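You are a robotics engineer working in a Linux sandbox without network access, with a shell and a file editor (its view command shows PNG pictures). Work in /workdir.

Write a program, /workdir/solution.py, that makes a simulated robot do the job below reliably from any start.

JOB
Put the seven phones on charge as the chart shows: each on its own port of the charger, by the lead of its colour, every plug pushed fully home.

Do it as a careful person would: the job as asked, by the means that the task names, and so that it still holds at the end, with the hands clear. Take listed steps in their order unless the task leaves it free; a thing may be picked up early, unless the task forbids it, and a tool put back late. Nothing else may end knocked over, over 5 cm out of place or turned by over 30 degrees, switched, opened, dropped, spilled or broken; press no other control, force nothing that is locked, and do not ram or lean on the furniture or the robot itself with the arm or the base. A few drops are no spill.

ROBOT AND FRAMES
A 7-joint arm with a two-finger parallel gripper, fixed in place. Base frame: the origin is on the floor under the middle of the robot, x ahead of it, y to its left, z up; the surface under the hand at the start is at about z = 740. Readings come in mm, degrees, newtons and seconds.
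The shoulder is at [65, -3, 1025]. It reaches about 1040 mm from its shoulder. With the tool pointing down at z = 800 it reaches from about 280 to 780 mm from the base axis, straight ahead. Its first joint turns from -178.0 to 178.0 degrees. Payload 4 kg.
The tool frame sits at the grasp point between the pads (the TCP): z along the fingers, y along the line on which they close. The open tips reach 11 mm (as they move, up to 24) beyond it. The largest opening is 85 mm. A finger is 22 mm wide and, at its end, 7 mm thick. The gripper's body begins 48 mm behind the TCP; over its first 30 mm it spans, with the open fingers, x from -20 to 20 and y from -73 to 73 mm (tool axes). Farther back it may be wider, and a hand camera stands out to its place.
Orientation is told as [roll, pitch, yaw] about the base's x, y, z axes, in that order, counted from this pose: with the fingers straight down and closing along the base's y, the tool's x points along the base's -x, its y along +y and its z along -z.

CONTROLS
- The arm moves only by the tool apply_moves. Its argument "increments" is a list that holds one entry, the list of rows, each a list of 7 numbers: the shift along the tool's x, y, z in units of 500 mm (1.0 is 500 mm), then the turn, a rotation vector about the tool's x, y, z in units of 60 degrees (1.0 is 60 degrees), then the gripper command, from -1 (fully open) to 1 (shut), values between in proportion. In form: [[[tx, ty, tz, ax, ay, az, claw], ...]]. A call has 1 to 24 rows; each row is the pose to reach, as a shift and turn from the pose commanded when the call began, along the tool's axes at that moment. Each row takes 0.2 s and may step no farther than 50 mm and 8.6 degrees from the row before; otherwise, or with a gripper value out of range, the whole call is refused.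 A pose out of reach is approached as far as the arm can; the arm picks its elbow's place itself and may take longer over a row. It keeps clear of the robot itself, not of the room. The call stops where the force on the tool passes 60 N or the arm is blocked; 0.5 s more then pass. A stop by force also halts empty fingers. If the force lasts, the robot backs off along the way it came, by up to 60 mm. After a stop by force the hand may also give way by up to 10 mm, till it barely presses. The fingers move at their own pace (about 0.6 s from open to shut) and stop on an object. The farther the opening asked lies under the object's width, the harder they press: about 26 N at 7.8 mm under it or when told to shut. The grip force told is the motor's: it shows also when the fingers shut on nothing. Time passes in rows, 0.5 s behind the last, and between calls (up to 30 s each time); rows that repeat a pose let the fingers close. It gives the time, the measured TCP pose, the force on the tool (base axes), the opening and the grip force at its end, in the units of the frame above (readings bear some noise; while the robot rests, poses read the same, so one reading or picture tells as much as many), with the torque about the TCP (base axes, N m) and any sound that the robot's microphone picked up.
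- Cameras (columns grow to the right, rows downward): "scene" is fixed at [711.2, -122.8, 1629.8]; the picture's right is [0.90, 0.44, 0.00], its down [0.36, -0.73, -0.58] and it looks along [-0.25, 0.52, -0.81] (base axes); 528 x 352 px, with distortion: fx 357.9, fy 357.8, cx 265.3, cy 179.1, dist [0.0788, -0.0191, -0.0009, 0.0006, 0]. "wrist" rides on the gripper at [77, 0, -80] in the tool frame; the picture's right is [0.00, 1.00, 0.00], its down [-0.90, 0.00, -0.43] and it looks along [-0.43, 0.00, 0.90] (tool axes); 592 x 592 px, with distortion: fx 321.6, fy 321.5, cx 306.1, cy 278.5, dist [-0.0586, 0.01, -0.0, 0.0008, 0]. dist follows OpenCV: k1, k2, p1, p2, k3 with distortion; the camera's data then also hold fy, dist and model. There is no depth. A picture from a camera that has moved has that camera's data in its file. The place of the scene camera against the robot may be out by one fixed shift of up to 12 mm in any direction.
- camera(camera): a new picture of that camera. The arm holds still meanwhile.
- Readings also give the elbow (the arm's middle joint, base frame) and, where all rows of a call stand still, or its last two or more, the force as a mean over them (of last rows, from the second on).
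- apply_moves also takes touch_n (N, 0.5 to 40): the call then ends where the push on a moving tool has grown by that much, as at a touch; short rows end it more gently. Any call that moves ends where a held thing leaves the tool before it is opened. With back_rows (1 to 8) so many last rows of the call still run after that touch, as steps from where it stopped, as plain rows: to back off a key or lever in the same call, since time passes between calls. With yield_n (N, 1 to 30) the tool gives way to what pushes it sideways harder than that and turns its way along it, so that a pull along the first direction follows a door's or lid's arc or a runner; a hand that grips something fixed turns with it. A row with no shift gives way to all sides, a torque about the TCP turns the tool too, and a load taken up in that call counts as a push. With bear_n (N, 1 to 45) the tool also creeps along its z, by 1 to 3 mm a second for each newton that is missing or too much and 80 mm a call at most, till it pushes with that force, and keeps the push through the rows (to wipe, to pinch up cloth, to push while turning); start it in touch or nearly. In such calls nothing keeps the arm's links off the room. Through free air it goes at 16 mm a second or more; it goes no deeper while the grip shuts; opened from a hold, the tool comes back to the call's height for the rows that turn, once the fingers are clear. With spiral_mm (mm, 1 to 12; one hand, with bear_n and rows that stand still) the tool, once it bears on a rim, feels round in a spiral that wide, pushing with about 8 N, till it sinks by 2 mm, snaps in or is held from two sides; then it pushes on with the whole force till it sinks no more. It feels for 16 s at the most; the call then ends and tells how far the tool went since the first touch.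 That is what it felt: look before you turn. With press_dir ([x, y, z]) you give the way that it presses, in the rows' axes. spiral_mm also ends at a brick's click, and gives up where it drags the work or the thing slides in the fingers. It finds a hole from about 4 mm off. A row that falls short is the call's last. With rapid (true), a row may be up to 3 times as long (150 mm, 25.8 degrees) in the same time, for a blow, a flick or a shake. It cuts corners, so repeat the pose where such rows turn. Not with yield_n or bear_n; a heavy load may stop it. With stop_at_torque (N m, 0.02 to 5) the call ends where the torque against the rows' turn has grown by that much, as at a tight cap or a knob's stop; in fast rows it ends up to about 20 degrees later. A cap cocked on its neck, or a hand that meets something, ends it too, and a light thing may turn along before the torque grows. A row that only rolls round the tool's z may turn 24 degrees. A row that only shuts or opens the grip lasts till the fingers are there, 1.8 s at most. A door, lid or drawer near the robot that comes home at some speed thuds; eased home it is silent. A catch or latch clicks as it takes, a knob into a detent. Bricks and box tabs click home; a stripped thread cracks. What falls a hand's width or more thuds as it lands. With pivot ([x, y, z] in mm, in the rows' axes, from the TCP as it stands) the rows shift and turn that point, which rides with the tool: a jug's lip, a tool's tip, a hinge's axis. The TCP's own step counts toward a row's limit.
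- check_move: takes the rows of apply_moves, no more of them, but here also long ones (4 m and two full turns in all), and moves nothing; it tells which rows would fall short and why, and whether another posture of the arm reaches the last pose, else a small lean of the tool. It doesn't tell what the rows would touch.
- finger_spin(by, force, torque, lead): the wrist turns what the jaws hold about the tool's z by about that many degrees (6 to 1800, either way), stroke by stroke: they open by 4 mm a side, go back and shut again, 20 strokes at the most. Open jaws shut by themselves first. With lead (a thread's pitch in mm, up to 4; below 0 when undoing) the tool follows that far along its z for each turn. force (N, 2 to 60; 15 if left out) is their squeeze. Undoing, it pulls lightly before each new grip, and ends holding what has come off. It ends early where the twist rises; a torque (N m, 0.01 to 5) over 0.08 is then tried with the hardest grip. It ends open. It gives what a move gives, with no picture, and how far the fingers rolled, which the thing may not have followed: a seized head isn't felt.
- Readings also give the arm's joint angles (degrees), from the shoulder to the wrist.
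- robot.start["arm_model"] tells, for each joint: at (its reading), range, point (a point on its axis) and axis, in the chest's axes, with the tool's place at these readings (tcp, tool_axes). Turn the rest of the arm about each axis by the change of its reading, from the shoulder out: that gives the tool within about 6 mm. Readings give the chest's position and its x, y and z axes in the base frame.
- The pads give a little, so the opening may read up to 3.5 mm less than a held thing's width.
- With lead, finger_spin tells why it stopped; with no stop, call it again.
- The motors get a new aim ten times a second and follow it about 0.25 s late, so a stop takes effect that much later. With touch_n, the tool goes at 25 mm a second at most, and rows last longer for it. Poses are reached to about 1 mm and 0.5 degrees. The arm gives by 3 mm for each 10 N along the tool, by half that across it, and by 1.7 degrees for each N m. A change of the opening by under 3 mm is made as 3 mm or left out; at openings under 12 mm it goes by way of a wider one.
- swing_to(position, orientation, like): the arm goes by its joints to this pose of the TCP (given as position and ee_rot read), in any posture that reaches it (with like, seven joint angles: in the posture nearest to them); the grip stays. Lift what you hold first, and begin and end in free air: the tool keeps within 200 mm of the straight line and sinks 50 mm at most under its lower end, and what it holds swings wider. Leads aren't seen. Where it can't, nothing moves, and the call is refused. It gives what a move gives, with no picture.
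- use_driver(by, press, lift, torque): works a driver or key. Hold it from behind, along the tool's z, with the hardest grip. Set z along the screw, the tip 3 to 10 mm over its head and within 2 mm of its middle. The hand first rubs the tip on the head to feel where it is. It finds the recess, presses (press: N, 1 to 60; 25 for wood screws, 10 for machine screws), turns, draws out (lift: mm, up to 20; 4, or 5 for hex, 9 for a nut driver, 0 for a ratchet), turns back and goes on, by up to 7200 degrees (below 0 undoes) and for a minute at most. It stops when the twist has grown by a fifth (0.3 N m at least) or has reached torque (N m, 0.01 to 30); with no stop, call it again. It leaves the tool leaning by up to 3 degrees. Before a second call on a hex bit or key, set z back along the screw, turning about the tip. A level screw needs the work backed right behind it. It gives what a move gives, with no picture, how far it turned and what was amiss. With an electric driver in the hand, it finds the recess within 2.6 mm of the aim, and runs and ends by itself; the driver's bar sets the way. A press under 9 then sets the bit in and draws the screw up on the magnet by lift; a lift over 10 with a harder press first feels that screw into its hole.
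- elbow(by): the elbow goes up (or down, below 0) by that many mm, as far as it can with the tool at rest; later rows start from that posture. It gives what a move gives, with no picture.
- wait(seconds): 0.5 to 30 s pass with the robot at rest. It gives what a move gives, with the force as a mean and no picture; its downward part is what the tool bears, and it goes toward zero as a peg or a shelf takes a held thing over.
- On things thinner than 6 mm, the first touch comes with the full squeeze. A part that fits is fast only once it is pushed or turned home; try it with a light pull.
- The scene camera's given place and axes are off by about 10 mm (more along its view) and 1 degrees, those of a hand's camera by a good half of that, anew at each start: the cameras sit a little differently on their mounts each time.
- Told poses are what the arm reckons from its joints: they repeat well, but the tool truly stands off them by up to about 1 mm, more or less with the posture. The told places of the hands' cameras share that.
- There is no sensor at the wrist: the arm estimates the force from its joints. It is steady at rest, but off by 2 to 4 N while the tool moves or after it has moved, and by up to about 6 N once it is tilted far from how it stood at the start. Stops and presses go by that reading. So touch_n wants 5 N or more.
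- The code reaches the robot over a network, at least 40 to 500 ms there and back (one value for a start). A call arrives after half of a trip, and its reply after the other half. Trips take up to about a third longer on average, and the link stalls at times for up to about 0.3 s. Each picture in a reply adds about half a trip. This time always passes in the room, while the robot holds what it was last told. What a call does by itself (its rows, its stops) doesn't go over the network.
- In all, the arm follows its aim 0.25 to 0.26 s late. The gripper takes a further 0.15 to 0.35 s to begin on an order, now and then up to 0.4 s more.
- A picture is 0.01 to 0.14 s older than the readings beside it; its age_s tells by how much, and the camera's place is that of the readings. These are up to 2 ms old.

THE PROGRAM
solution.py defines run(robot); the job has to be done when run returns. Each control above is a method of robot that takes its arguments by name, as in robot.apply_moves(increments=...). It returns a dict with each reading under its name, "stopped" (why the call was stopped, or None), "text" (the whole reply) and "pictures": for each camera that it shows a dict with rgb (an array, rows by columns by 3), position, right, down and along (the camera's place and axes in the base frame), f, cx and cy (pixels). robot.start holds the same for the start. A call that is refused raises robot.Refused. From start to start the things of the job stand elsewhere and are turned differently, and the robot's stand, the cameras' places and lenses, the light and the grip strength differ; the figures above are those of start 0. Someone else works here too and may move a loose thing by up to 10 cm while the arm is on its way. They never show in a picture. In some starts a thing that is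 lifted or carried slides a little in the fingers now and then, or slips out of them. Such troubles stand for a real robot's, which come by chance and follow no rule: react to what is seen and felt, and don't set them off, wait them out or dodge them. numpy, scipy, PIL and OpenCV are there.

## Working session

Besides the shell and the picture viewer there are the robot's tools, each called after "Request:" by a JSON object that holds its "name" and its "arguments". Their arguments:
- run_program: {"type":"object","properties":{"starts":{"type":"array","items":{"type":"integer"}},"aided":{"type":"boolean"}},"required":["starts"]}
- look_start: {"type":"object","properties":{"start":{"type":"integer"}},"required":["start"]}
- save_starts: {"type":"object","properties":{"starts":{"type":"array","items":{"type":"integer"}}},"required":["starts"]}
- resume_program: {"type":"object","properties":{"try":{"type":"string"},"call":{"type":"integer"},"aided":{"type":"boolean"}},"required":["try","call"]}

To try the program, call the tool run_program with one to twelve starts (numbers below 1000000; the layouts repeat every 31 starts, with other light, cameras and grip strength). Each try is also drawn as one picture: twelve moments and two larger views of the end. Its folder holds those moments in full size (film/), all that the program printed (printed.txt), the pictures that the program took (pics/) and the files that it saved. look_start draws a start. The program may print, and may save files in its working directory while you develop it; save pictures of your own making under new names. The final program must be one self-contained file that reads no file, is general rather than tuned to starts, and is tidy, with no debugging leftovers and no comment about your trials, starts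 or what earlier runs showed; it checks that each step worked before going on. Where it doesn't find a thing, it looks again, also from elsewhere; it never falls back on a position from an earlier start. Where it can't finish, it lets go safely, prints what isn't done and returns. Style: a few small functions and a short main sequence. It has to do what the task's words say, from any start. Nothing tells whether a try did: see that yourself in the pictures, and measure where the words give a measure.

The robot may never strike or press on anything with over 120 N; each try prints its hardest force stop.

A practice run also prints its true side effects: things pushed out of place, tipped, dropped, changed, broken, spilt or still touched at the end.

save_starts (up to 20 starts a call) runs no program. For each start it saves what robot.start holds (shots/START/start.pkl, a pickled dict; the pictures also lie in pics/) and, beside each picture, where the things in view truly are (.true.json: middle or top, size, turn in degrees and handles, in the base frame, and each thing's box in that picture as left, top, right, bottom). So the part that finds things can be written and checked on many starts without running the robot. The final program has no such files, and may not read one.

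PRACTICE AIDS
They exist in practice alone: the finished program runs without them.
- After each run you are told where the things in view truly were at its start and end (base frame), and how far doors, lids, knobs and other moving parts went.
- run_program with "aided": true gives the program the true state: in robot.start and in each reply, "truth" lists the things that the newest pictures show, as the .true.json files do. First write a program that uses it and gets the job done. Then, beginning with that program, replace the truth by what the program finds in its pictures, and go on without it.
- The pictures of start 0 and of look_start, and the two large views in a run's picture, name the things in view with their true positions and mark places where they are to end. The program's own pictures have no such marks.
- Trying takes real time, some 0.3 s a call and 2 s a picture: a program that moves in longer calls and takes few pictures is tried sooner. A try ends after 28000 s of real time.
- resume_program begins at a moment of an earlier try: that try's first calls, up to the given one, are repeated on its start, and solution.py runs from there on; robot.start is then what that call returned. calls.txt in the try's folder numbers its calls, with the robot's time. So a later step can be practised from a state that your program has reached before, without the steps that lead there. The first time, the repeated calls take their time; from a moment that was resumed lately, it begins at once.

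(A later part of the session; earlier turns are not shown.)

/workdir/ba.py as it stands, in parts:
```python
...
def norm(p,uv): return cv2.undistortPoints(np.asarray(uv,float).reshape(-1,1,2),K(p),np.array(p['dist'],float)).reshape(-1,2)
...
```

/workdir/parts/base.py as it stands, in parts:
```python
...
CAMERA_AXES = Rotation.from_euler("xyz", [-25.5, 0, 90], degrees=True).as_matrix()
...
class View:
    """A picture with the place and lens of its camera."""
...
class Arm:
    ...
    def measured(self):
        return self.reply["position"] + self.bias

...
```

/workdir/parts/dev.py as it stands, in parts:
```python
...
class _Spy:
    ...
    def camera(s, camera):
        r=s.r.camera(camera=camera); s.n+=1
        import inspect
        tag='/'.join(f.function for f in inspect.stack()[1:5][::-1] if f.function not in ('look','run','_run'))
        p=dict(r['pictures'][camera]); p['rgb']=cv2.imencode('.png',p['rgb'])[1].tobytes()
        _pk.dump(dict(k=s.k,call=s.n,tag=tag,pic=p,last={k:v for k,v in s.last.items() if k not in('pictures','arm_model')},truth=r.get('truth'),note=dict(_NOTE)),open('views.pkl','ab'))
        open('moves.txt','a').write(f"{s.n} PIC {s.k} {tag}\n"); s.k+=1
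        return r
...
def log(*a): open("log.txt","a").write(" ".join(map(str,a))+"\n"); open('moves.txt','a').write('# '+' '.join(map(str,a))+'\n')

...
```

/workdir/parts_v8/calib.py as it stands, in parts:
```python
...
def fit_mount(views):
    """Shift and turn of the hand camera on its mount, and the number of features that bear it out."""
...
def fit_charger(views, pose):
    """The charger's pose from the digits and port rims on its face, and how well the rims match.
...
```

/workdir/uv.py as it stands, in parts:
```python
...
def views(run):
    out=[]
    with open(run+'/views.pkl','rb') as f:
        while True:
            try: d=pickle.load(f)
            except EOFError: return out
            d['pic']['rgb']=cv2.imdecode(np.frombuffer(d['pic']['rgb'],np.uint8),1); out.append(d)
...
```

```bash
cd /workdir && cat parts/base.py
```

```text
"""Puts seven phones on charge: the phone in bay k goes to port k by the chart's k-th colour.

The station is the charger with its racks. Its frame has the origin on the table under the middle port,
x into the charger and y to the left. Lengths are in mm, angles in degrees.
"""
import itertools
from collections import namedtuple

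import cv2
import numpy as np
from scipy.sparse import diags
from scipy.sparse.csgraph import dijkstra
from scipy.spatial.transform import Rotation

TABLE = 740.0
BAY_Y = [391, 309, 227, 145, -145, -227, -309]
PORT_Y = [81, 54, 27, 0, -27, -54, -81]
PORT_Z = 38.0
COLOURS = ["white", "red", "yellow", "blue", "orange", "green", "black"]
PHONE_KIND = dict(zip(COLOURS, ["small", "small", "round", "small", "small", "round", "small"]))
# Body length, body width and length of the metal tip.
KINDS = {"wide": (22, 16, 10), "small": (20, 13.5, 8), "round": (21, 11, 14), "cable": (20, 10, 0)}
TINTS = {"red": (0.7, -0.37, -0.33), "orange": (0.54, -0.03, -0.51), "yellow": (0.33, 0.28, -0.61),
         "green": (-0.38, 0.41, -0.03), "blue": (-0.56, -0.2, 0.76)}
SHOULDER = np.array([60.0, 0.0, 1025.0])
DOWN = np.diag([-1.0, 1.0, -1.0])
CAMERA_AT = np.array([76.6, 0.0, -80.4])
CAMERA_AXES = Rotation.from_euler("xyz", [-25.5, 0, 90], degrees=True).as_matrix()
UP = np.array([0.0, 0.0, 1.0])
FINGER_TIP = 24.0

End = namedtuple("End", "colour kind")
Plug = namedtuple("Plug", "end at yaw pitch score wideness")
Grip = namedtuple("Grip", "at angles opening plug")
Job = namedtuple("Job", "arm station lying seated")
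ENDS = [End(colour, kind) for colour in COLOURS for kind in (PHONE_KIND[colour], "wide")]
# Plugs of different leads whose lanes lie side by side.
NEIGHBOURS = [(ENDS[outer], ENDS[inner]) for outer, inner in ((7, 9), (5, 6), (3, 4), (1, 2), (11, 8), (13, 10))]


# Geometry, pictures and moves

def turn(yaw, pitch=0.0, roll=0.0):
    return Rotation.from_euler("ZYX", [yaw, pitch, roll], degrees=True).as_matrix()


def wrap(angle):
    return (angle + 180) % 360 - 180


def bearing(point):
    """The direction of a point as seen from the shoulder."""
    return np.degrees(np.arctan2(point[1] - SHOULDER[1], point[0] - SHOULDER[0]))


def lattice(centre, span, step):
    """All points within the spans round a centre, a step apart."""
    axes = [c + np.arange(-a, a + 1e-6, b) for c, a, b in zip(centre, span, step)]
    return np.stack(np.meshgrid(*axes), -1).reshape(-1, len(axes))


class View:
    """A picture with the place and lens of its camera."""

    def __init__(self, picture, mount=np.zeros(6)):
        self.rgb = picture["rgb"]
        self.lens = np.array([[picture["f"], 0, picture["cx"]], [0, picture["fy"], picture["cy"]], [0, 0, 1]])
        self.dist = np.array(picture["dist"], float)
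        self.hand_axes = np.array([picture[k] for k in ("right", "down", "along")], float).T @ CAMERA_AXES.T
        self.hand = picture["position"] - self.hand_axes @ CAMERA_AT
        self.remount(mount)

    def remount(self, mount):
        axes = self.hand_axes @ Rotation.from_rotvec(mount[3:], degrees=True).as_matrix()
        self.at, self.axes = self.hand + self.hand_axes @ mount[:3] + axes @ CAMERA_AT, axes @ CAMERA_AXES

    def project(self, points):
        c = (points - self.at) @ self.axes
        xy = np.clip(c[..., :2] / np.maximum(c[..., 2:], 1), -1.6, 1.6)
        x, y, r = xy[..., 0], xy[..., 1], (xy ** 2).sum(-1)
        k1, k2, p1, p2, _ = self.dist
        g = 1 + k1 * r + k2 * r * r
        xy = np.stack([x * g + 2 * p1 * x * y + p2 * (r + 2 * x * x), y * g + 2 * p2 * x * y + p1 * (r + 2 * y * y)], -1)
        return xy * np.diag(self.lens)[:2] + self.lens[:2, 2]

    def rays(self, pixels):
        flat = cv2.undistortPoints(np.asarray(pixels, float).reshape(-1, 1, 2), self.lens, self.dist)[:, 0]
        rays = np.c_[flat, np.ones(len(flat))]
        return rays / np.linalg.norm(rays, axis=1, keepdims=True)

    def sample(self, image, points):
        """The image's values where these base points show."""
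        uv = self.project(points).astype(np.float32)
        return cv2.remap(image, uv[..., 0], uv[..., 1], cv2.INTER_LINEAR, borderValue=[float(np.median(image[::8, ::8]))] * 4)

    def sees(self, points):
        """Which points lie in the picture and are not behind the open fingers."""
        u, v = np.moveaxis(self.project(points), -1, 0)
        return (np.abs(u - 296) < 290) & (v > 6) & ((v < 315) | ((np.abs(u - 306) < 70) & (v < 480)))

    def shade(self, blur):
        return cv2.GaussianBlur(np.log(self.rgb.astype(np.float32).mean(2) + 10), (0, 0), blur)


class Arm:
    """Straight moves in the base frame. Yaw is not wrapped, so it also tells the winding of the last joint."""

    def __init__(self, robot):
        self.robot, self.reply, self.opening, self.mount = robot, robot.start, 85.0, np.zeros(6)
        self.bias, self.snaps = np.zeros(3), 0
        view = View(robot.start["pictures"]["wrist"])
        ahead = (view.hand - robot.start["position"]) @ view.hand_axes[:, 2] / CAMERA_AXES[2, 2]
        self.camera_ahead = ahead if abs(ahead) > 1 else 0
        self.angles = np.array([robot.start["joint angles"][6] - 180 + bearing(robot.start["position"]), 0, 0])
        self.sync()

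    def measured(self):
        return self.reply["position"] + self.bias

    def side(self):
        """The side to which the last joint is wound."""
        return 1 if self.angles[0] > bearing(self.at) - 180 else -1

    def sync(self):
        roll, pitch, yaw = self.reply["ee_rot"]
        self.at = self.measured()
        self.angles = np.array([self.angles[0] + wrap(yaw - self.angles[0]), pitch, roll])

    def rows(self, poses):
        axes, claw = turn(*self.angles) @ DOWN, float(np.clip(1 - self.opening / 42.5, -1, 1))
        return [[*(axes.T @ (at - self.at) / 500),
                 *(Rotation.from_matrix(axes.T @ turn(*angles) @ DOWN).as_rotvec(degrees=True) / 60), claw]
                for at, angles in poses]

    def move(self, at=None, angles=None, opening=None, step=45.0, hold=0, **options):
        """Returns whether the move ran to its end."""
        at = self.at if at is None else np.asarray(at, float)
        angles = self.angles if angles is None else np.asarray(angles, float)
        self.opening = self.opening if opening is None else opening
        count = int(max(np.linalg.norm(at - self.at) / step, np.linalg.norm(angles - self.angles) / 7.5)) + 1
        poses = list(zip(np.linspace(self.at, at, count + 1), np.linspace(self.angles, angles, count + 1)))[1:]
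        poses += poses[-1:] * hold
        while poses:
            part, poses = poses[:22], poses[22:]
            self.reply = self.robot.apply_moves(increments=[self.rows(part)], **options)
            self.snaps += "snap" in self.reply["text"]
            if self.reply["stopped"] or "out of reach" in self.reply["text"]:
                self.sync()
                return False
            self.at, self.angles = part[-1]
        return True

    def look(self):
        """Takes a picture; from then on the arm counts its position as the picture does."""
        picture = self.robot.camera(camera="wrist")["pictures"]["wrist"]
        position = picture["position"] - self.camera_ahead * np.array(picture["along"])
        view = View({**picture, "position": position}, self.mount)
        change = view.hand - self.measured()
        self.at, self.bias = self.at + change, self.bias + change
        if np.linalg.norm(self.at - view.hand) > 3:
            self.sync()
        return view

    def look_at(self, target, distance, angles):
        axes = turn(*angles) @ DOWN
        self.move(target - axes @ (CAMERA_AT + distance * CAMERA_AXES[:, 2]), angles, opening=85, hold=1)
        return self.look()


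def place(poses, points):
    """Station points as base points, for each pose (x, y, yaw)."""
    poses = np.atleast_2d(poses)
    c, s = np.cos(np.radians(poses[:, 2:3])), np.sin(np.radians(poses[:, 2:3]))
    x, y, z = np.asarray(points, float).T[:3]
    return np.stack([poses[:, :1] + c * x - s * y, poses[:, 1:2] + s * x + c * y, TABLE + z + 0 * c], -1)


def spot(station, x, y, z):
    """A station point as a base point."""
    return place(station, [(x, y, z)])[0, 0]


def local(station, points):
    """Base points as station points."""
    return (points - [*station[:2], TABLE]) @ turn(station[2])


def likeness(values, pattern):
    """The correlation of each row of values with the pattern."""
    values, pattern = values - values.mean(-1, keepdims=True), pattern - pattern.mean()
    return values @ pattern / np.sqrt((values ** 2).sum(-1) + 1e-3 * len(pattern)) / np.linalg.norm(pattern)


# Finding the station and calibrating the hand camera

def workable(poses):
    """The station poses that face the arm and have all their bays in its reach."""
    bays = place(poses, [(0, y, 0) for y in (0, BAY_Y[0], BAY_Y[-1])])
    reach = np.linalg.norm((bays - SHOULDER)[..., :2], axis=2)
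    return poses[(reach.min(1) > 400) & (reach.max(1) < 920) & (np.abs(wrap(poses[:, 2] - bearing(bays[:, 0].T))) < 35)]


def spot_station(view, poses):
    """The pose at which the dark charger and phones stand out best from the table, and its score."""
    marks = [(x, y, 68, -1) for x in (12, 70, 120, 190) for y in (-88, -40, 0, 40, 88)]
    marks += [(x, y + d, 47, -1) for y in np.delete(BAY_Y, [2, 5]) for x in (15, 40, 125) for d in (-24, 24)]
    marks += [(x, y, 0, 1) for x in (-15, -45) for y in range(-380, 461, 40)]
    marks += [(x, y, 0, 1) for x in (20, 70, 120) for y in (-390, -420, 470, 500)]
    marks = np.array(marks + [(220, y, 0, 1) for y in (-320, -280, 300, 350, 400)], float)
    for blur in (2, 1):
        shade, poses = view.shade(blur), workable(poses)
        scores = np.concatenate([likeness(view.sample(shade, place(part, marks)), marks[:, 3])
                                 for part in np.array_split(poses, len(poses) // 5000 + 1)])
        best = poses[scores.argmax()]
        poses = lattice(best, (24, 24, 5), (3, 3, 0.5))
    return best, scores.max()
```

```bash
cd /workdir && cat parts/calib.py parts/dev.py && cat toff2.py
```

```text
def feature_tracks(views):
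    """Features seen in three or more views, as arrays: track number, view number, ray in the camera's axes."""
    sift, found, owner = cv2.SIFT_create(1500, contrastThreshold=0.02, enable_precise_upscale=True), [], {}
    for view in views:
        grey = (255 * (view.rgb.mean(2) / 255) ** 0.6).astype(np.uint8)
        keys, marks = sift.detectAndCompute(grey, None)
        found.append((view.rays([k.pt for k in keys]), np.sqrt(marks / marks.sum(1, keepdims=True))))

    def root(node):
        while owner.setdefault(node, node) != node:
            node = owner[node]
        return node

    for i, j in itertools.combinations(range(len(views)), 2):
        for m, second in cv2.BFMatcher().knnMatch(found[i][1], found[j][1], k=2):
            a, b = found[i][0][m.queryIdx], found[j][0][m.trainIdx]
            if m.distance < 0.75 * second.distance and np.linalg.norm(a - b) > 0.01:
                normal = np.cross(views[i].axes @ a, views[j].axes @ b)
                if abs(normal @ (views[i].at - views[j].at)) < 12 * np.linalg.norm(normal):
                    owner[root((i, *a))] = root((j, *b))
    groups = {}
    for node in list(owner):
        groups.setdefault(root(node), []).append(node)
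    groups = [g for g in groups.values() if len({node[0] for node in g}) == len(g) >= 3]
    table = np.array([(k, *node) for k, g in enumerate(groups) for node in g]).reshape(-1, 5)
    return table[:, 0].astype(int), table[:, 1].astype(int), table[:, 2:]


def feature_misses(views, tracks, mount):
    """How far (pixels) each ray passes by the point where its track's rays meet, and that point's distance."""
    track, seen, ray = tracks
    for view in views:
        view.remount(mount)
    at = np.array([view.at for view in views])[seen]
    way = np.einsum("nij,nj->ni", np.array([view.axes for view in views])[seen], ray)
    across = np.eye(3) - way[:, :, None] * way[:, None, :]
    left, right = np.zeros((track.max() + 1, 3, 3)), np.zeros((track.max() + 1, 3, 1))
    np.add.at(left, track, across)
    np.add.at(right, track, across @ at[:, :, None])
    towards = np.linalg.solve(left + 1e-9 * np.eye(3), right)[track, :, 0] - at
    distance = np.linalg.norm(towards, axis=1)
    return (towards / distance[:, None] - way) * views[0].lens[0, 0], distance


def agree(views, tracks, mount, free, limits):
    """Changes the mount along the free directions till the views agree on their features."""
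    for limit in np.repeat(limits, 2):
        miss, distance = feature_misses(views, tracks, mount)
        size = np.linalg.norm(miss, axis=1)
        good = ~np.isin(tracks[0], tracks[0][(size > limit) | (distance < 100) | (distance > 700)])
        slope = np.array([(feature_misses(views, tracks, mount + 1e-4 * d)[0] - miss).ravel() / 1e-4 for d in free])
        weighted = slope * np.repeat(good / (1 + (3 * size / limit) ** 2), 3)
        mount = mount - np.linalg.solve(weighted @ slope.T + 1e-3 * np.eye(len(free)), weighted @ miss.ravel()) @ free
    return mount, good.sum()


def finger_shift(views, mount):
    """The camera's shift that puts the outline of the open pads on their picture."""
    edges = [(11, 44, z, 0, 1, 0) for z in range(-20, 5, 2)] + [(11, 49.1, z, 0, -1, 0) for z in range(-22, -8)]
    edges += [(x, 42.5, 9.9, 0, 0, 1) for x in range(-5, 7)] + [(-10.8, 42.5, z, -1, 0, 0) for z in range(-20, 3, 2)]
    edges = np.vstack([edges, np.array(edges) * [1, -1, 1, 1, -1, 1]])
    grey = np.percentile([view.rgb.mean(2) for view in views], 75, axis=0).astype(np.float32)
    view, shift = views[0], np.zeros(3)
    view.remount(mount)
    for span, gap in ((6, 0.8), (1.2, 0.4), (0.4, 0.4)):
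        shifts = lattice(shift, [span] * 3, [span / 8] * 3)
        light, dark = (view.sample(grey, view.hand + (edges[:, :3] + side * edges[:, 3:] - shifts[:, None]) @ view.hand_axes.T)
                       for side in (gap, -gap))
        shift = shifts[(light - dark).sum(1).argmax()]
    return shift


def fit_mount(views):
    """Shift and turn of the hand camera on its mount, and the number of features that bear it out."""
    tracks = feature_tracks(views)
    mount, _ = agree(views, tracks, np.zeros(6), np.eye(6), [12, 6, 3, 2, 1.2])
    for _ in range(2):
        mount[:3] += finger_shift(views, mount)
        mount, support = agree(views, tracks, mount, np.eye(6)[3:], [4, 2, 1.2])
    for view in views:
        view.remount(mount)
    return mount, support


def rim_marks(width, height):
    """Points (y, z, lightness) on a port's light rim, inside it and around it."""
    angle = np.radians(np.arange(0, 360, 15))
    ring = np.c_[np.cos(angle), np.sin(angle)]
    if width > height:
        ring /= np.abs(ring).max(1, keepdims=True)
    return np.vstack([np.c_[ring * (np.array([width, height]) / 2 + out), np.full(len(ring), light)]
                      for out, light in ((0, 1), (-1.3, -0.7), (1.3, -0.3))])


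def fit_charger(views, pose):
    """The charger's pose from the digits and port rims on its face, and how well the rims match.

    The wide search is repeated round its own result, since the row of digits also fits fairly well one port aside.
    """
    digits = [(0, y + a, 54.5 + b, 1) for y in PORT_Y for a in (-1.5, 1.5) for b in (-3, 0, 3)]
    digits += [(0, y + a, z, -1) for y in PORT_Y for a, z in ((-11, 54), (11, 54), (-11, 45), (11, 45), (0, 65), (0, 28))]
    rims = [(0, y + a, PORT_Z + b, light) for y in PORT_Y for a, b, light in rim_marks(14, 6.7)]
    searches = [(digits, 2.5, (51, 75, 8), (3, 2.5, 2))] * 3 + [(digits, 2, (4, 4, 2), (0.5, 0.5, 0.5))]
    searches += [(rims, 0.7, (2, 2, 1), (0.4, 0.4, 0.25)), (rims, 0.7, (0.4, 0.4, 0.3), (0.1, 0.1, 0.1))]
    for marks, blur, span, step in searches:
        marks, poses = np.array(marks), lattice(pose, span, step)
        points = place(poses, marks)
        scores = np.mean([likeness(view.sample(view.shade(blur), points), marks[:, 3]) for view in views], 0)
        pose = poses[scores.argmax()]
    return pose, scores.max()


import pickle as _pk, time as _tm
LIMIT=1700
class _Stop(Exception): pass
class _Spy:
    def __init__(s, robot):
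        s.r=robot; s.start=robot.start; s.Refused=robot.Refused; s.last=robot.start; s.n=0; s.k=0; s.tag=''
    def apply_moves(s, **kw):
        if s.n>LIMIT: raise _Stop()
        r=s.r.apply_moves(**kw); s.last=r; s.n+=1
        skip=('t:','position','ee_rot','wrist_','grip','joint','elbow','chest')
        ex=[l for l in r['text'].split('\n') if l.strip() and not l.startswith(skip)]
        open('moves.txt','a').write(f"{s.n} t{r['t']} n{len(kw['increments'][0])} {r['position']} {r['ee_rot']} F{r['wrist_force']} T{r['wrist_torque']} w{r['gripper_width']} g{r['grip_force']} J{r['joint angles']} {ex} { {k:v for k,v in kw.items() if k!='increments'} }\n")
        return r
    def camera(s, camera):
        r=s.r.camera(camera=camera); s.n+=1
        import inspect
        tag='/'.join(f.function for f in inspect.stack()[1:5][::-1] if f.function not in ('look','run','_run'))
        p=dict(r['pictures'][camera]); p['rgb']=cv2.imencode('.png',p['rgb'])[1].tobytes()
        _pk.dump(dict(k=s.k,call=s.n,tag=tag,pic=p,last={k:v for k,v in s.last.items() if k not in('pictures','arm_model')},truth=r.get('truth'),note=dict(_NOTE)),open('views.pkl','ab'))
        open('moves.txt','a').write(f"{s.n} PIC {s.k} {tag}\n"); s.k+=1
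        return r
    def __getattr__(s, name):
        f=getattr(s.r,name)
        def g(**kw):
            r=f(**kw); s.n+=1; open('moves.txt','a').write(f"{s.n} {name} {r['text'][:400]!r}\n"); return r
        return g
_NOTE={}
_run=run
def run(robot):
    np.set_printoptions(precision=2,suppress=True,linewidth=200)
    try: (_run if robot.start['t']<1 else _resume)(_Spy(robot))
    except _Stop: print('call limit')
def log(*a): open("log.txt","a").write(" ".join(map(str,a))+"\n"); open('moves.txt','a').write('# '+' '.join(map(str,a))+'\n')

def _resume(robot):
    for c in ("scene", "wrist"):
        robot.start.setdefault("pictures", {}).setdefault(c, robot.r.camera(camera=c)["pictures"][c])
    global fit_charger
    real = fit_charger
    fit_charger = lambda v, p: (np.array([462.9, 519.6, 44.9]), 1)
    arm = Arm(robot)
    arm.move([*arm.at[:2], TABLE + 150], opening=85)
    station, views = find_station(arm)
    job = Job(arm, station, {}, set(ENDS) - {End("red", "small")})
    _NOTE.update(station=station, mount=arm.mount)
    print(make_good(job))
from lib import *
def fit(A,G):
    M=np.vstack([np.c_[a,np.eye(3)[:,:2]] for a in A]); g=np.concatenate(G)
    x=np.linalg.lstsq(M,g,rcond=None)[0]; return x,(M@x-g).std()
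E=[]
for d in sorted(glob.glob('runs/02[1-4]_*'))+sorted(glob.glob('runs/033_*')):
    r=f"{int(d[5:8])}:{d.split('start')[1]}"
    f=open(d+'/views.pkl','rb'); A=[];G=[];n=0
    while True:
        try: v=pickle.load(f)
        except EOFError: break
        p=v['pic']; a=np.array([p[k] for k in ("right","down","along")],float).T@CAMERA_AXES.T
        A.append(a); G.append(np.array(p['position'])-v['last']['position']-a@CAMERA_AT); n+='station' not in v['note']
    x,s=fit(A,G); y,_=fit(A[n-9:n],G[n-9:n]); E.append([*x[:3],*(y-x)[:3],s,np.linalg.norm(y[:3])])
    if np.linalg.norm(x[:3])>0.55 or np.linalg.norm(y[:3])>0.7: print(r,'all',x,round(s,2),'first nine',y)
E=np.array(E); print(np.median(E,0)); print(E.std(0)); print(np.sort(E[:,-1])[-12:])
print(v.keys())
```

```bash
cd /workdir && sed -n 1,300p parts/job.py
```

```text
# Looking round

def wound(yaw, at, side):
    """The yaw as the arm counts it with its last joint wound to this side."""
    return bearing(at) + wrap(yaw - bearing(at)) - (360 if side < 0 else 0)


def reachable(at, angles):
    wrist = at + 309.5 * turn(*angles)[:, 2]
    span = np.linalg.norm(wrist - SHOULDER)
    swivel = np.degrees(np.arccos(np.clip((314 ** 2 + span ** 2 - 421 ** 2) / (628 * span), -1, 1)))
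    return span < 724 and abs(angles[0] - bearing(wrist) + 180) < 172 + min(0.9 * swivel, 40)


def look_down(arm, target, distance, swing=12):
    """A picture of a place, from as steeply above as the arm reaches."""
    side = arm.side()
    for pitch in range(10, -45, -5):
        angles = (wound(bearing(target) - swing * side, target, side), pitch, 0)
        at = target - turn(*angles) @ DOWN @ (CAMERA_AT + distance * CAMERA_AXES[:, 2])
        if np.linalg.norm(at + 309.5 * turn(*angles)[:, 2] - SHOULDER) < 700:
            break
    return arm.look_at(target, distance, angles)


def table_views(arm, station, x=-110, shift=0):
    return [look_down(arm, spot(station, x, y + shift, 0), 320) for y in (420, 170, -80, -330)]


def station_guesses(arm):
    """Rough poses of the station: from the scene camera first, then from the hand camera all round."""
    anywhere = lattice((450, 200, 20), (450, 700, 90), (20, 20, 5))
    yield spot_station(View(arm.robot.start["pictures"]["scene"]), anywhere)[0]
    for heading in (45, 0, 90, -45):
        yield spot_station(look_down(arm, np.array([*(SHOULDER + turn(heading) @ [600, 0, 0])[:2], TABLE]), 480), anywhere)[0]


def find_station(arm):
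    """The station's pose (x, y, yaw) and views of the table before it; also calibrates the hand camera."""
    for station in station_guesses(arm):
        side = arm.side()
        for _ in range(3):
            guess, target = station, spot(station, -30, 30, 0)
            views = [arm.look_at(target, 430, (wound(station[2] - 15 * side, target, side), 0, 0))]
            station, score = spot_station(views[0], lattice(guess, (160, 160, 12), (10, 10, 3)))
            log("coarse", guess, station, score)
            if np.linalg.norm(station - guess) < 60:
                break
        if score < 0.66:
            continue
        for target, distance, yaw, pitch, roll in (((-20, 60, 40), 220, -60, -10, 10), ((0, 0, 45), 170, -30, -25, 0),
                                                   ((0, 0, 45), 200, -5, -10, 15), ((0, -20, 45), 190, -15, -15, -10)):
            target = spot(station, *np.multiply(target, (1, side, 1)))
            views.append(arm.look_at(target, distance, (wound(station[2] + yaw * side, target, side), pitch, roll * side)))
        views += table_views(arm, station)
        arm.mount, support = fit_mount(views)
        station, score = fit_charger(views[1:5], station)
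        log("station", station, score, arm.mount, support)
        if score > 0.15 and support > 30:
            return station, views[5:]
    return None, []


def behind_seated(job, view, plug):
    """Whether what looks like a lying plug is a seated one in the line of sight."""
    sockets = [socket(job.station, end) - out * turn(job.station[2])[:, 0]
               for end in job.seated if end.colour == plug.end.colour for out in (0, 20 * (end.kind != "wide"))]
    sight = (plug.at - view.at) / np.linalg.norm(plug.at - view.at)
    return any(np.linalg.norm(np.cross(sight, at - view.at)) < 14 for at in sockets)


def note_plugs(job, views, colour):
    """Notes where the views show this lead's plugs lying; returns the ends that were seen."""
    found = [plug for view in views for plug in find_plugs(view, job.station, colour)
             if plug.score > 0.72 and not behind_seated(job, view, plug)]
    found.sort(key=lambda plug: -plug.score)
    found = [a for k, a in enumerate(found) if all(np.linalg.norm(a.at - b.at) > 14 for b in found[:k])]
    log(" seen", colour, [(p.end.kind, local(job.station, p.at)[:2], round(wrap(p.yaw - job.station[2])), round(float(p.score), 2), round(float(p.wideness), 2)) for p in found])
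    ends = [end for end in ENDS if end.colour == colour]
    loose = [end for end in ends if end not in job.seated]
    if len(found) > 1 and (len(loose) == 2 or found[1].score > 0.9):
        found = sorted(found[:2], key=lambda plug: plug.wideness)
    else:
        ends = sorted(loose, key=lambda end: unlikeness(job, found[0], end))[:1] if found else []
    for end, plug in zip(ends, found):
        job.lying[end] = plug._replace(end=end)
        job.seated.discard(end)
    return ends


def unlikeness(job, plug, end):
    """How badly a plug that was seen fits this end's shape and last known place."""
    distance = np.linalg.norm(job.lying[end].at - plug.at) if end in job.lying else 60
    return min(distance, 60) / 200 + plug.wideness * (-1 if end.kind == "wide" else 1)


def survey(job, views=None):
    """Finds the plugs that are not home, if need be by looking again from other places."""
    job.lying.clear()
    for x, shift in ((-110, 0), (-170, 90), (-50, -90)):
        missing = {end.colour for end in ENDS if end not in job.seated and end not in job.lying}
        if not missing:
            return
        views = views or table_views(job.arm, job.station, x, shift)
        for colour in missing:
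            note_plugs(job, views, colour)
        views = None


def check_sockets(job):
    """Looks at every socket and notes which plugs are in; returns how far each stands out from the row of sockets."""
    arm, station = job.arm, job.station
    views = {y: look_down(arm, spot(station, 5, y, PORT_Z), 200) for y in (350, 186, -186, -300)}
    views[0] = look_down(arm, spot(station, -15, -50 * arm.side(), PORT_Z), 200, swing=90)
    outs = {}
    for end in ENDS:
        score, out = fit_seated(views[min(views, key=lambda aim: abs(aim - socket_y(end)))], station, end)
        log(" socket", *end, round(float(score), 2), out)
        if score > (0.3 if end.colour == "black" else 0.45):
            outs[end] = out
    job.seated.clear()
    job.seated.update(outs)
    slant = np.clip(np.median([out / socket_y(end) for end, out in outs.items() if end.kind != "wide"] or 0), -0.007, 0.007)
    return {end: out - slant * socket_y(end) for end, out in outs.items()}


# Planning grips

def lane(end):
    """The y of the plug's own strip of the table, over which no other lead hangs before the plug's turn."""
    y = BAY_Y[COLOURS.index(end.colour)]
    return y - np.sign(y) * (41 if abs(y) > 145 else 100) * (end.kind == "wide")


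def tips(at, angles):
    return at - FINGER_TIP * turn(*angles)[:, 2]


def overhang(angles):
    """How far the fingertips' lowest corner lies under their middle."""
    return 11 * abs(np.sin(np.radians(angles[1]))) + 18 * abs(np.sin(np.radians(angles[2])))


def grip_pose(plug, side, skew, pitch, roll):
    """A shallow grip across the plug's body, with the hand turned so much against the plug."""
    length, width, _ = KINDS[plug.end.kind]
    angles = np.array([wound(plug.yaw + skew, plug.at, side), plug.pitch + pitch, roll], float)
    at = plug.at + turn(plug.yaw, plug.pitch) @ [-4, 0, 0.3 if plug.end.kind == "wide" else -0.5]
    at[2] = max(at[2], TABLE + 1 + overhang(angles))
    return Grip(at + FINGER_TIP * turn(*angles)[:, 2], angles, width + 8 + length * abs(np.sin(np.radians(skew))), plug)


def carried(grip, at, yaw):
    """The hand's pose that brings the gripped plug level to a new place and yaw."""
    plug = grip.plug
    reach = (grip.at - plug.at) @ turn(plug.yaw, plug.pitch)
    return at + turn(yaw) @ reach, grip.angles + [wrap(yaw - plug.yaw), -plug.pitch, 0]


def hand_clear(station, at, angles, opening):
    """Whether the hand keeps off the charger, the racks and the phones."""
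    parts = [(11, 7, -24), (8, 13, -17), (14, 20, 14), (14, 31, 28), (20, 13, 20), (20, 60, 48)]
    points = np.array([(a * x, b * (y + opening / 2), z) for x, y, z in parts for a in (-1, 1) for b in (-1, 1)])
    x, y, z = local(station, at + points @ turn(*angles).T).T
    top = np.where(x > -2.5, np.where(np.abs(y) < 102, 71, 50), 32)
    return not np.any((x > -8) & (np.abs(y - 41) < 400) & (z < top))


def under_charger_plugs(job, at):
    """Whether fingers at this place would meet plugs that are seated in the charger."""
    gaps = [(at - socket(job.station, end)) @ turn(job.station[2]) for end in job.seated if end.kind == "wide"]
    return any(x > -42 and abs(y) < 38 and z < -12 for x, y, z in gaps)


def plan_grip(job, plug, target, ways):
    """The first of these ways (skew, pitch, roll) to grip the plug with which it can be taken to the target."""
    if under_charger_plugs(job, plug.at):
        return None
    for way, side in itertools.product(ways, (job.arm.side(), -job.arm.side())):
        grip = grip_pose(plug, side, *way)
        if (reachable(grip.at + 40 * UP, grip.angles) and reachable(*carried(grip, target, job.station[2]))
                and hand_clear(job.station, *grip[:3])):
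            return grip
    return None


def plugging_grip(job, plug):
    """A grip with which the plug can be pushed into its socket, or None."""
    ways = [(0, pitch, 0) for pitch in ([0] if plug.end.kind == "wide" else [0, -10, -15, -20, -25, -30])]
    return plan_grip(job, plug, socket(job.station, plug.end) + turn(job.station[2]) @ [12, 0, 10], ways)


def moving_grip(job, plug, rest):
    """Any grip with which the plug can be laid at this place, or None."""
    ways = itertools.product((0, 15, -15, 30, -30, 180), (0, -10, -20, -25, -30, -35), (0, 8, -8))
    ways = sorted(ways, key=lambda way: min(abs(way[0]), 40) + abs(way[1]) + 3 * abs(way[2]))
    return plan_grip(job, plug._replace(pitch=0), rest + 40 * UP, ways)


def resting_place(job, end, nearest):
    """A free place in the plug's lane, at this x or farther out, from which it can be plugged in."""
    for x in range(nearest, -230, -10):
        at = spot(job.station, x, lane(end), 4.5)
        free = all(np.linalg.norm(at - plug.at) > 35 for plug in job.lying.values() if plug.end != end)
        if free and plugging_grip(job, Plug(end, spot(job.station, x + 10, lane(end), 4.5), job.station[2], 0, 1, 0)):
            break
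    return at


# Handling one plug

def settle(arm, at, within, **options):
    """Moves, then takes up what the hand stayed short."""
    arm.move(at, **options)
    for _ in range(2):
        miss = at - arm.measured()
        if within < np.abs(miss).max() < 3:
            arm.move(arm.at + 0.6 * miss)


def hover(arm, at, angles, opening=85):
    """Goes above a pose; the last joint is wound round in the open."""
    over = at + 70 * UP
    while not reachable(over, angles) and np.linalg.norm(over - at) < 150:
        over = over - 10 * turn(bearing(over))[:, 0]
    if abs(angles[0] - arm.angles[0]) > 100:
        middle = (over + arm.at) / 2
        middle = middle + turn(bearing(middle))[:, 0] * min(0, 520 - np.linalg.norm((middle - SHOULDER)[:2]))
        middle[2] = TABLE + 190
        arm.move(middle, (arm.angles[0], 0, 0))
        arm.move(middle, (angles[0], 0, 0))
    arm.move(over, angles, opening=opening, hold=1)


def look_from_aside(arm, grip):
    across = turn(grip.plug.yaw)[:, 1]
    hover(arm, grip.at - 70 * np.copysign(1, across @ (grip.at - SHOULDER)) * across, grip.angles)
    return arm.look()


def way_in(job, views, grip):
    """The shift from the grip at which the shut fingers can come down without meeting a hanging cable.

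    They come down before such a cable if they can: from behind they would push it onto the plug's nose.
    """
    axes, grid = turn(grip.angles[0]), lattice((0, 0, 21.5), (44, 38, 12.5), (1, 1, 5)).reshape(77, 89 * 6, 3)
    cables = cables_at(views, job.station, grip.plug, tips(*grip[:2]) + grid @ axes.T).reshape(77, 89, 6).max(2)
    cables = cv2.blur(cables.astype(np.float32), (27, 19))
    shifts = [(x, y, 0) for x in range(-30, 31, 5) for y in range(-28, 29, 4)
              if hand_clear(job.station, grip.at + axes @ (x, y, 0), grip.angles, 0)]

    def cost(shift):
        x, y, _ = shift
        on_nose = grip.plug.end.kind != "wide" and cables[38, 44 + x:60].max(initial=0) > 0.2
        return max(cables[38 + y, 44 + x], 0.06) + 0.001 * np.hypot(x, y) + 0.05 * on_nose

    best = min(shifts, key=cost)
    log(" way", np.array(best, float), round(float(cables[38, 44]), 3), round(float(cables[38 + best[1], 44 + best[0]]), 3))
    return axes @ best


def holds(arm):
    return arm.reply["gripper_width"] > 8


def let_go(arm, opening):
    arm.move(opening=opening, hold=2)
    arm.move([*arm.at[:2], TABLE + 105], step=12)


def come_down(job, grip, over):
    """Lowers the open fingers round the plug; if a neighbour is in the way, they come down further along and plough in."""
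    arm = job.arm
    for along in (0, -38, 32, -58):
        shift = along * turn(grip.angles[0])[:, 0]
        if hand_clear(job.station, grip.at + shift, grip.angles, grip.opening):
            arm.move(over + shift, opening=grip.opening, step=6)
            arm.move(grip.at + shift, step=4, touch_n=8)
            log(" lower", along, arm.measured() - grip.at - shift)
            if (arm.measured() - grip.at)[2] < 2:
                settle(arm, grip.at, 0.8, step=4, touch_n=8)
                break
            arm.move(over + shift)
    log(" down", arm.measured() - grip.at, arm.reply["wrist_force"])
    return np.linalg.norm(arm.measured() - grip.at) < 3


def pick(job, grip, aside):
    """Comes down shut beside any cable over the plug, brushes it away and takes the plug. Returns the grip or None."""
    arm, plug = job.arm, grip.plug
    over = grip.at + UP * (7.5 + overhang(grip.angles - [0, plug.pitch, 0]))
    hover(arm, grip.at + aside, grip.angles, opening=0)
    arm.move(over + aside + 35 * UP, step=20)
    arm.move(over + aside, step=7, touch_n=10)
    if aside.any():
        arm.move(over, step=5, touch_n=10)
    if come_down(job, grip, over):
        arm.move(opening=0, hold=3)
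```

```bash
cd /workdir && sed -n 300,560p parts/job.py
```

```text
        arm.move(opening=0, hold=3)
        log(" shut", arm.measured() - grip.at, arm.reply["gripper_width"], arm.reply["grip_force"])
        if plug.end.kind == "cable" or -1.2 < arm.reply["gripper_width"] - KINDS[plug.end.kind][1] < 1.6:
            return grip._replace(at=arm.measured())
    let_go(arm, grip.opening)
    return None


def set_down(job, grip, rest):
    """Lays the held plug at its resting place. Returns whether it was still held there."""
    arm = job.arm
    at, angles = carried(grip, rest, job.station[2])
    if holds(arm) and arm.move(at + 55 * UP, angles, step=20):
        arm.move(at + 0.5 * UP, step=6, touch_n=8)
    held = holds(arm)
    log(" set down", held, arm.measured() - at)
    at = np.array([*tips(arm.at, arm.angles)[:2], rest[2]])
    job.lying[grip.plug.end] = grip.plug._replace(at=at, yaw=job.station[2], pitch=0)
    let_go(arm, grip.opening)
    return held


def draw_back(job, views, plug):
    """Drags a plug that the fingers can't get at into the open, by its cable."""
    for cable in cable_holds(views[0], job.station, plug):
        (x, y, z), length = local(job.station, cable.at), np.linalg.norm(cable.at - plug.at)
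        rest = spot(job.station, min(x - 35, -80 - length), y, z + 3)
        grip = moving_grip(job, cable, rest)
        if grip:
            log(" draw back", round(length), np.array([x, y]), grip.angles)
            grip = pick(job, grip, way_in(job, views, grip))
            if grip:
                job.arm.move(*carried(grip, rest, job.station[2]), step=6, touch_n=12)
                let_go(job.arm, grip.opening)
                job.lying[plug.end] = plug._replace(at=rest + length * turn(job.station[2])[:, 0], yaw=job.station[2])
            return


def hemmed_in(job, plug):
    """Whether another plug lies where the fingers have to go."""
    gaps = [(other.at - plug.at) @ turn(plug.yaw) for other in job.lying.values() if other.end != plug.end]
    return any(-26 < x < 17 and abs(y) < 21 for x, y, _ in gaps)


def push(arm, way, distance):
    """Pushes firmly, then takes the load off the plug."""
    arm.move(arm.at + way * distance, step=2, touch_n=25)
    log(" pushed", (arm.measured() - _NOTE["home"]) @ turn(_NOTE["station"][2]), arm.reply["wrist_force"] @ turn(_NOTE["station"][2]), arm.reply["gripper_width"], "snap" * ("snap" in arm.reply["text"]), (arm.reply["stopped"] or "")[:60])
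    arm.move(arm.at + way * ((arm.measured() - arm.at) @ way + 1), step=5)


def insert(job, grip):
    """Takes the held plug to its socket, feels for the opening and pushes it home. Returns whether it snapped in."""
    arm, axes, (_, width, tip) = job.arm, turn(job.station[2]), KINDS[grip.plug.end.kind]
    home, angles = carried(grip, socket(job.station, grip.plug.end), job.station[2])
    before = home + axes @ [-tip - 14, 0, 1]
    if not (arm.move(before + 21 * UP, angles, step=20) and holds(arm)):
        return False
    arm.move(before, step=5, touch_n=8)
    _NOTE.update(grip=tuple(grip[:3]), plug=(tuple(grip.plug.end), *grip.plug[1:]), home=home)
    arm.look()
    snaps = arm.snaps
    aims = [(0, -0.5), (0, -2), (0, 1), (0, 2.5), (1.3, -0.5), (-1.3, -0.5), (0, -0.5)]
    for number, (y, z) in enumerate(aims, 1):
        settle(arm, home + axes @ [-tip - 2, y, z], 0.6, step=3, touch_n=8)
        log(" lined", (arm.measured() - home) @ axes - [0, y, z - 0.5])
        entered = holds(arm) and arm.move(arm.at + 6.5 * axes[:, 0], step=0.5, touch_n=8)
        log(" felt", entered, (arm.measured() - home) @ axes + [tip, 0, 0], arm.reply["wrist_force"] @ axes)
        if entered or (number == len(aims) and holds(arm)):
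            push(arm, axes[:, 0], tip + 10)
        if arm.snaps > snaps:
            let_go(arm, width + 5)
            return True
        if not holds(arm):
            return False
        arm.move(home + axes @ [-tip - 5, y, z], step=3)
    arm.move(before, step=3)
    arm.move(before + 21 * UP, step=10)
    return False


def pick_at_socket(job, end, shift, wider):
    """Picks a plug so far off its place at home, with the fingers opened so much wider than on the table."""
    plug = Plug(end, socket(job.station, end) + turn(job.station[2]) @ shift, job.station[2], 0, 1, 0)
    grip = plugging_grip(job, plug)
    log("bring", *end, "press", shift, grip and grip.angles)
    return grip and pick(job, grip._replace(opening=grip.opening + wider), np.zeros(3))


def press_home(job, end, out, snapped):
    """Takes a plug that hangs at its socket and pushes it in; one that droops or never snaps in is laid down again."""
    arm, way = job.arm, turn(job.station[2])[:, 0]
    grip = pick_at_socket(job, end, (-out, 0, 0), -3)
    if grip:
        _NOTE.update(home=grip.at + out * way)
        snaps = arm.snaps
        push(arm, way, out + 14)
        if snapped or arm.snaps > snaps:
            job.seated.add(end)
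            let_go(arm, grip.opening)
            return
    job.seated.discard(end)
    grip = grip or pick_at_socket(job, end, (-8, 0, -16), 35)
    if grip:
        arm.move(grip.at - 25 * way, step=3)
        arm.move(arm.at + 21 * UP, step=10)
        set_down(job, grip, resting_place(job, end, -55))


def look_closely(job, end, rest):
    """Looks at a plug from above till it lies as expected. Returns that view and one from aside, or None."""
    for _ in range(4):
        plug = job.lying.get(end)
        if not plug:
            break
        grip = (plugging_grip(job, plug) or moving_grip(job, plug, rest)
                or grip_pose(plug._replace(yaw=job.station[2]), job.arm.side(), 0, -20, 0))
        log("bring", *end, _NOTE["to"], grip.angles)
        _NOTE.update(plug=(tuple(plug.end), *plug[1:]), grip=tuple(grip[:3]))
        hover(job.arm, *grip[:2])
        view = job.arm.look()
        if end not in note_plugs(job, [view], end.colour):
            survey(job)
        elif np.linalg.norm(plug.at - job.lying[end].at) < 25 and abs(wrap(plug.yaw - job.lying[end].yaw)) < 35:
            return [view, look_from_aside(job.arm, grip)]
    job.lying.pop(end, None)
    return None


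def bring(job, end, to_socket=False, goal=None):
    """Takes a plug to its socket, to a goal on the table or else to its lane; looks at it afresh before each try."""
    arm, misses, drawn = job.arm, 0, False
    _NOTE["to"] = to_socket
    for nearest in (-55, -75, -95) * 2:
        rest = resting_place(job, end, nearest) if goal is None else goal
        views = look_closely(job, end, rest)
        if not views:
            return
        plug = fit_tilt(views, job.station, job.lying[end])
        straight = to_socket and plugging_grip(job, plug)
        grip = straight or moving_grip(job, plug, rest)
        if not grip or misses == 2 or (hemmed_in(job, plug) and not drawn):
            draw_back(job, views, job.lying[end])
            misses, drawn = 0, True
            continue
        grip = pick(job, grip, way_in(job, views, grip))
        if not grip:
            misses += 1
            continue
        arm.move(arm.at + 55 * UP, step=15)
        if straight and holds(arm) and insert(job, grip):
            job.seated.add(end)
            del job.lying[end]
            return
        if set_down(job, grip, rest) and not to_socket:
            return


# The job

def in_lane(job, plug):
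    x, y, _ = (plug.at - resting_place(job, plug.end, -55)) @ turn(job.station[2])
    return x > -25 and abs(y) < 12 and abs(wrap(plug.yaw - job.station[2])) < 30 and plugging_grip(job, plug)


def spread_out(job):
    """Lays the plugs in their lanes, in an order in which no lead crosses a lying plug."""
    def rank(end):
        leftward = local(job.station, job.lying[end].at)[1] < lane(end)
        return (0, -lane(end)) if leftward else (1, lane(end))

    for _ in range(2):
        strays = [end for end, plug in job.lying.items() if not in_lane(job, plug)]
        for end in sorted(strays, key=rank):
            bring(job, end)
        if strays:
            survey(job)


def hooked(job, pair):
    """If the leads of these neighbouring plugs hook each other: the plugs, the one whose cable is on top first."""
    leads = [sorted((plug for plug in job.lying.values() if plug.end.colour == end.colour), key=lambda plug: plug.end != end)
             for end in pair]
    if min(map(len, leads)) < 2:
        return None
    middle = (lane(pair[0]) + lane(pair[1])) / 2
    aims = ((-50, 2 * lane(pair[0]) - middle), (-140, middle), (-50, 2 * lane(pair[1]) - middle))
    views = [look_down(job.arm, spot(job.station, x, y, 0), 230) for x, y in aims]
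    spots = [covered_at(views, job.station, lead, other.colour) for lead, other in zip(leads, pair[::-1])]
    return None if None in spots else pair if spots[0] < spots[1] else pair[::-1]


def unhook(job):
    """Where two leads hook each other, winds their neighbouring plugs once round each other the opposite way."""
    for pair in NEIGHBOURS:
        for _ in range(2):
            order = hooked(job, pair)
            log("hooked", order)
            if not order:
                break
            top, under = order
            x, gap = local(job.station, job.lying[under].at)[0], lane(under) - lane(top)
            for end, back, across in ((top, 38, 1.5), (under, 0, 0), (top, 38, 0.5), (under, 0, 1), (top, 0, 0)):
                bring(job, end, goal=spot(job.station, x - back, lane(top) + across * gap, 4.5))
            survey(job)
            spread_out(job)


def plug_in(job):
    """Fills the outermost phones, the charger from the middle outward, then the phones from the outside inward."""
    for end in (ENDS[0], ENDS[-2]):
        bring(job, end, True)
    for end in sorted((end for end in job.lying if end.kind == "wide"), key=lambda end: (lane(end) < 0, abs(lane(end)))):
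        bring(job, end, True)
    survey(job)
    for end in sorted((end for end in job.lying if end.kind != "wide"), key=lambda end: (lane(end) > 0, -abs(lane(end)))):
        bring(job, end, True)


def make_good(job):
    """Puts right every plug that has not both snapped in and been seen home; returns the ends that still have not."""
    for rounds_left in (3, 2, 1, 0):
        snapped, outs = set(job.seated), check_sockets(job)
        left = [end for end in ENDS if end not in snapped or outs.get(end, np.inf) > 2]
        log("left", left)
        if not (left and rounds_left):
            return left
        for end in left:
            if end in outs or end not in job.lying:
                press_home(job, end, outs.get(end, 4), end in snapped)
        survey(job)
        plug_in(job)


def charge_phones(arm):
    station, views = find_station(arm)
    if station is None:
        print("Not done: the charger was not found, so no phone is on charge.")
        return
    job = Job(arm, station, {}, set())
    _NOTE.update(station=station, mount=arm.mount)
    survey(job, views)
    spread_out(job)
    unhook(job)
    plug_in(job)
    for end in make_good(job):
        print(f"Not done: the {end.kind} {end.colour} plug is not home.")


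def run(robot):
    arm = Arm(robot)
    try:
        charge_phones(arm)
    except robot.Refused as refusal:
        arm.sync()
        let_go(arm, 24)
        print(f"Not done: a move was refused before all plugs were seen home ({refusal}).")
```

```bash
cd /workdir && rm -rf parts_v9 && cp -r parts parts_v9 && python - <<'EOF'
import re
p='parts/base.py'; s=open(p).read()
old='''        self.bias, self.snaps = np.zeros(3), 0
        view = View(robot.start["pictures"]["wrist"])
        ahead = (view.hand - robot.start["position"]) @ view.hand_axes[:, 2] / CAMERA_AXES[2, 2]
        self.camera_ahead = ahead if abs(ahead) > 1 else 0
'''
new='''        self.bias, self.camera_offset, self.snaps = np.zeros(3), np.zeros(3), 0
'''
assert old in s; s=s.replace(old,new)
old='''        picture = self.robot.camera(camera="wrist")["pictures"]["wrist"]
        position = picture["position"] - self.camera_ahead * np.array(picture["along"])
        view = View({**picture, "position": position}, self.mount)
        change = view.hand - self.measured()
'''
new='''        picture = self.robot.camera(camera="wrist")["pictures"]["wrist"]
        view = View(picture, self.mount, self.reply["position"])
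        view.remove_offset(self.camera_offset)
        change = view.hand - self.measured()
'''
assert old in s; s=s.replace(old,new)
old='''    """A picture with the place and lens of its camera."""

    def __init__(self, picture, mount=np.zeros(6)):
        self.rgb = picture["rgb"]
'''
new='''    """A picture with the place and lens of its camera, and the hand's position as the arm read it then."""

    def __init__(self, picture, mount=np.zeros(6), reading=None):
        self.rgb, self.reading = picture["rgb"], reading
'''
assert old in s; s=s.replace(old,new)
old='''    def project(self, points):
'''
new='''    def remove_offset(self, offset):
        self.hand, self.at = self.hand - self.hand_axes @ offset, self.at - self.hand_axes @ offset

    def project(self, points):
'''
assert old in s; s=s.replace(old,new)
open(p,'w').write(s)

p='parts/calib.py'; s=open(p).read()
old='''def feature_tracks(views):
'''
new='''def told_offset(views):
    """How far the camera's told place is off its usual one, in the tool's axes; under a millimetre counts as none."""
    terms = np.vstack([np.c_[view.hand_axes, np.eye(3)[:, :2]] for view in views])
    offset = np.linalg.lstsq(terms, np.concatenate([view.hand - view.reading for view in views]), rcond=None)[0][:3]
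    return offset * (np.linalg.norm(offset) > 1)


def feature_tracks(views):
'''
assert old in s; s=s.replace(old,new,1)
open(p,'w').write(s)

p='parts/job.py'; s=open(p).read()
old='''        arm.mount, support = fit_mount(views)
        station, score = fit_charger(views[1:5], station)
        log("station", station, score, arm.mount, support)
'''
new='''        offset = told_offset(views)
        for view in views:
            view.remove_offset(offset)
        arm.camera_offset += offset
        arm.mount, support = fit_mount(views)
        station, score = fit_charger(views[1:5], station)
        log("station", station, score, arm.mount, support, arm.camera_offset)
'''
assert old in s; s=s.replace(old,new,1)
open(p,'w').write(s)
EOF
sh build.sh && echo built; cat sk.sh; cat fc.py; cat an.py
```

```text
built
for d in runs/$1_*; do echo -n "${d#runs/} [$(cat $d/printed.txt | head -c 200)] "; grep " socket" $d/log.txt | tail -14 | awk '{printf "%s ", ($4<0.8?$4"/":"") $5}'; echo; done
import sys,glob,cv2,json,numpy as np
# final check pictures of each try: charger row and the right-hand rack
rows=[]
for d in sorted(glob.glob(f'runs/{sys.argv[1]}_*')):
    fs=sorted(glob.glob(d+'/pics/*_wrist.png'),key=lambda f:int(f.split('/')[-1].split('_')[0]))
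    a=cv2.imread(fs[-1]); b=cv2.imread(fs[-2]); c=cv2.imread(fs[-3])
    a=cv2.rotate(a[20:560,230:380],cv2.ROTATE_90_CLOCKWISE)
    b=b[175:325,170:470]; 
    im=np.hstack([a,b]); im=(255*(im/255.)**0.7).astype(np.uint8); cv2.putText(im,d[-3:],(3,14),0,0.55,(0,255,255),2); rows.append(im)
if len(rows)%2: rows.append(rows[0]*0)
cv2.imwrite('v/a.png',np.vstack([np.hstack(rows[k:k+2]) for k in range(0,len(rows),2)]))
import sys,re,subprocess,glob
# anomalies only: python an.py 18 [starts]
run=int(sys.argv[1]); starts=sys.argv[2:] or [d.split('start')[1] for d in sorted(glob.glob('runs/%03d_*'%run))]
for s in starts:
    o=subprocess.run(['python','lc.py',f'{run}:{s}'],capture_output=True,text=True).stdout.strip().split(' ',1)[1].split(' | ')
    out=[];n=0
    for e in o:
        e=re.sub(r' (FT\S+|way\S+|p-\d+|L)(?= |$)','',e); e=re.sub(r' (FT\S+|way\S+|p-\d+|L)(?= |$)','',e)
        if re.fullmatch(r'\d*:\w+[.>] \S+( SET)?',e) and '>' not in e.split()[0]: n+=1; continue
        if re.fullmatch(r'\d*:\w+> \S+( P-?[\d.]+\*)?',e): n+=1; continue
        out.append((f'({n}) ' if n else '')+e); n=0
    print(f'{run}:{s}',' | '.join(out))
```

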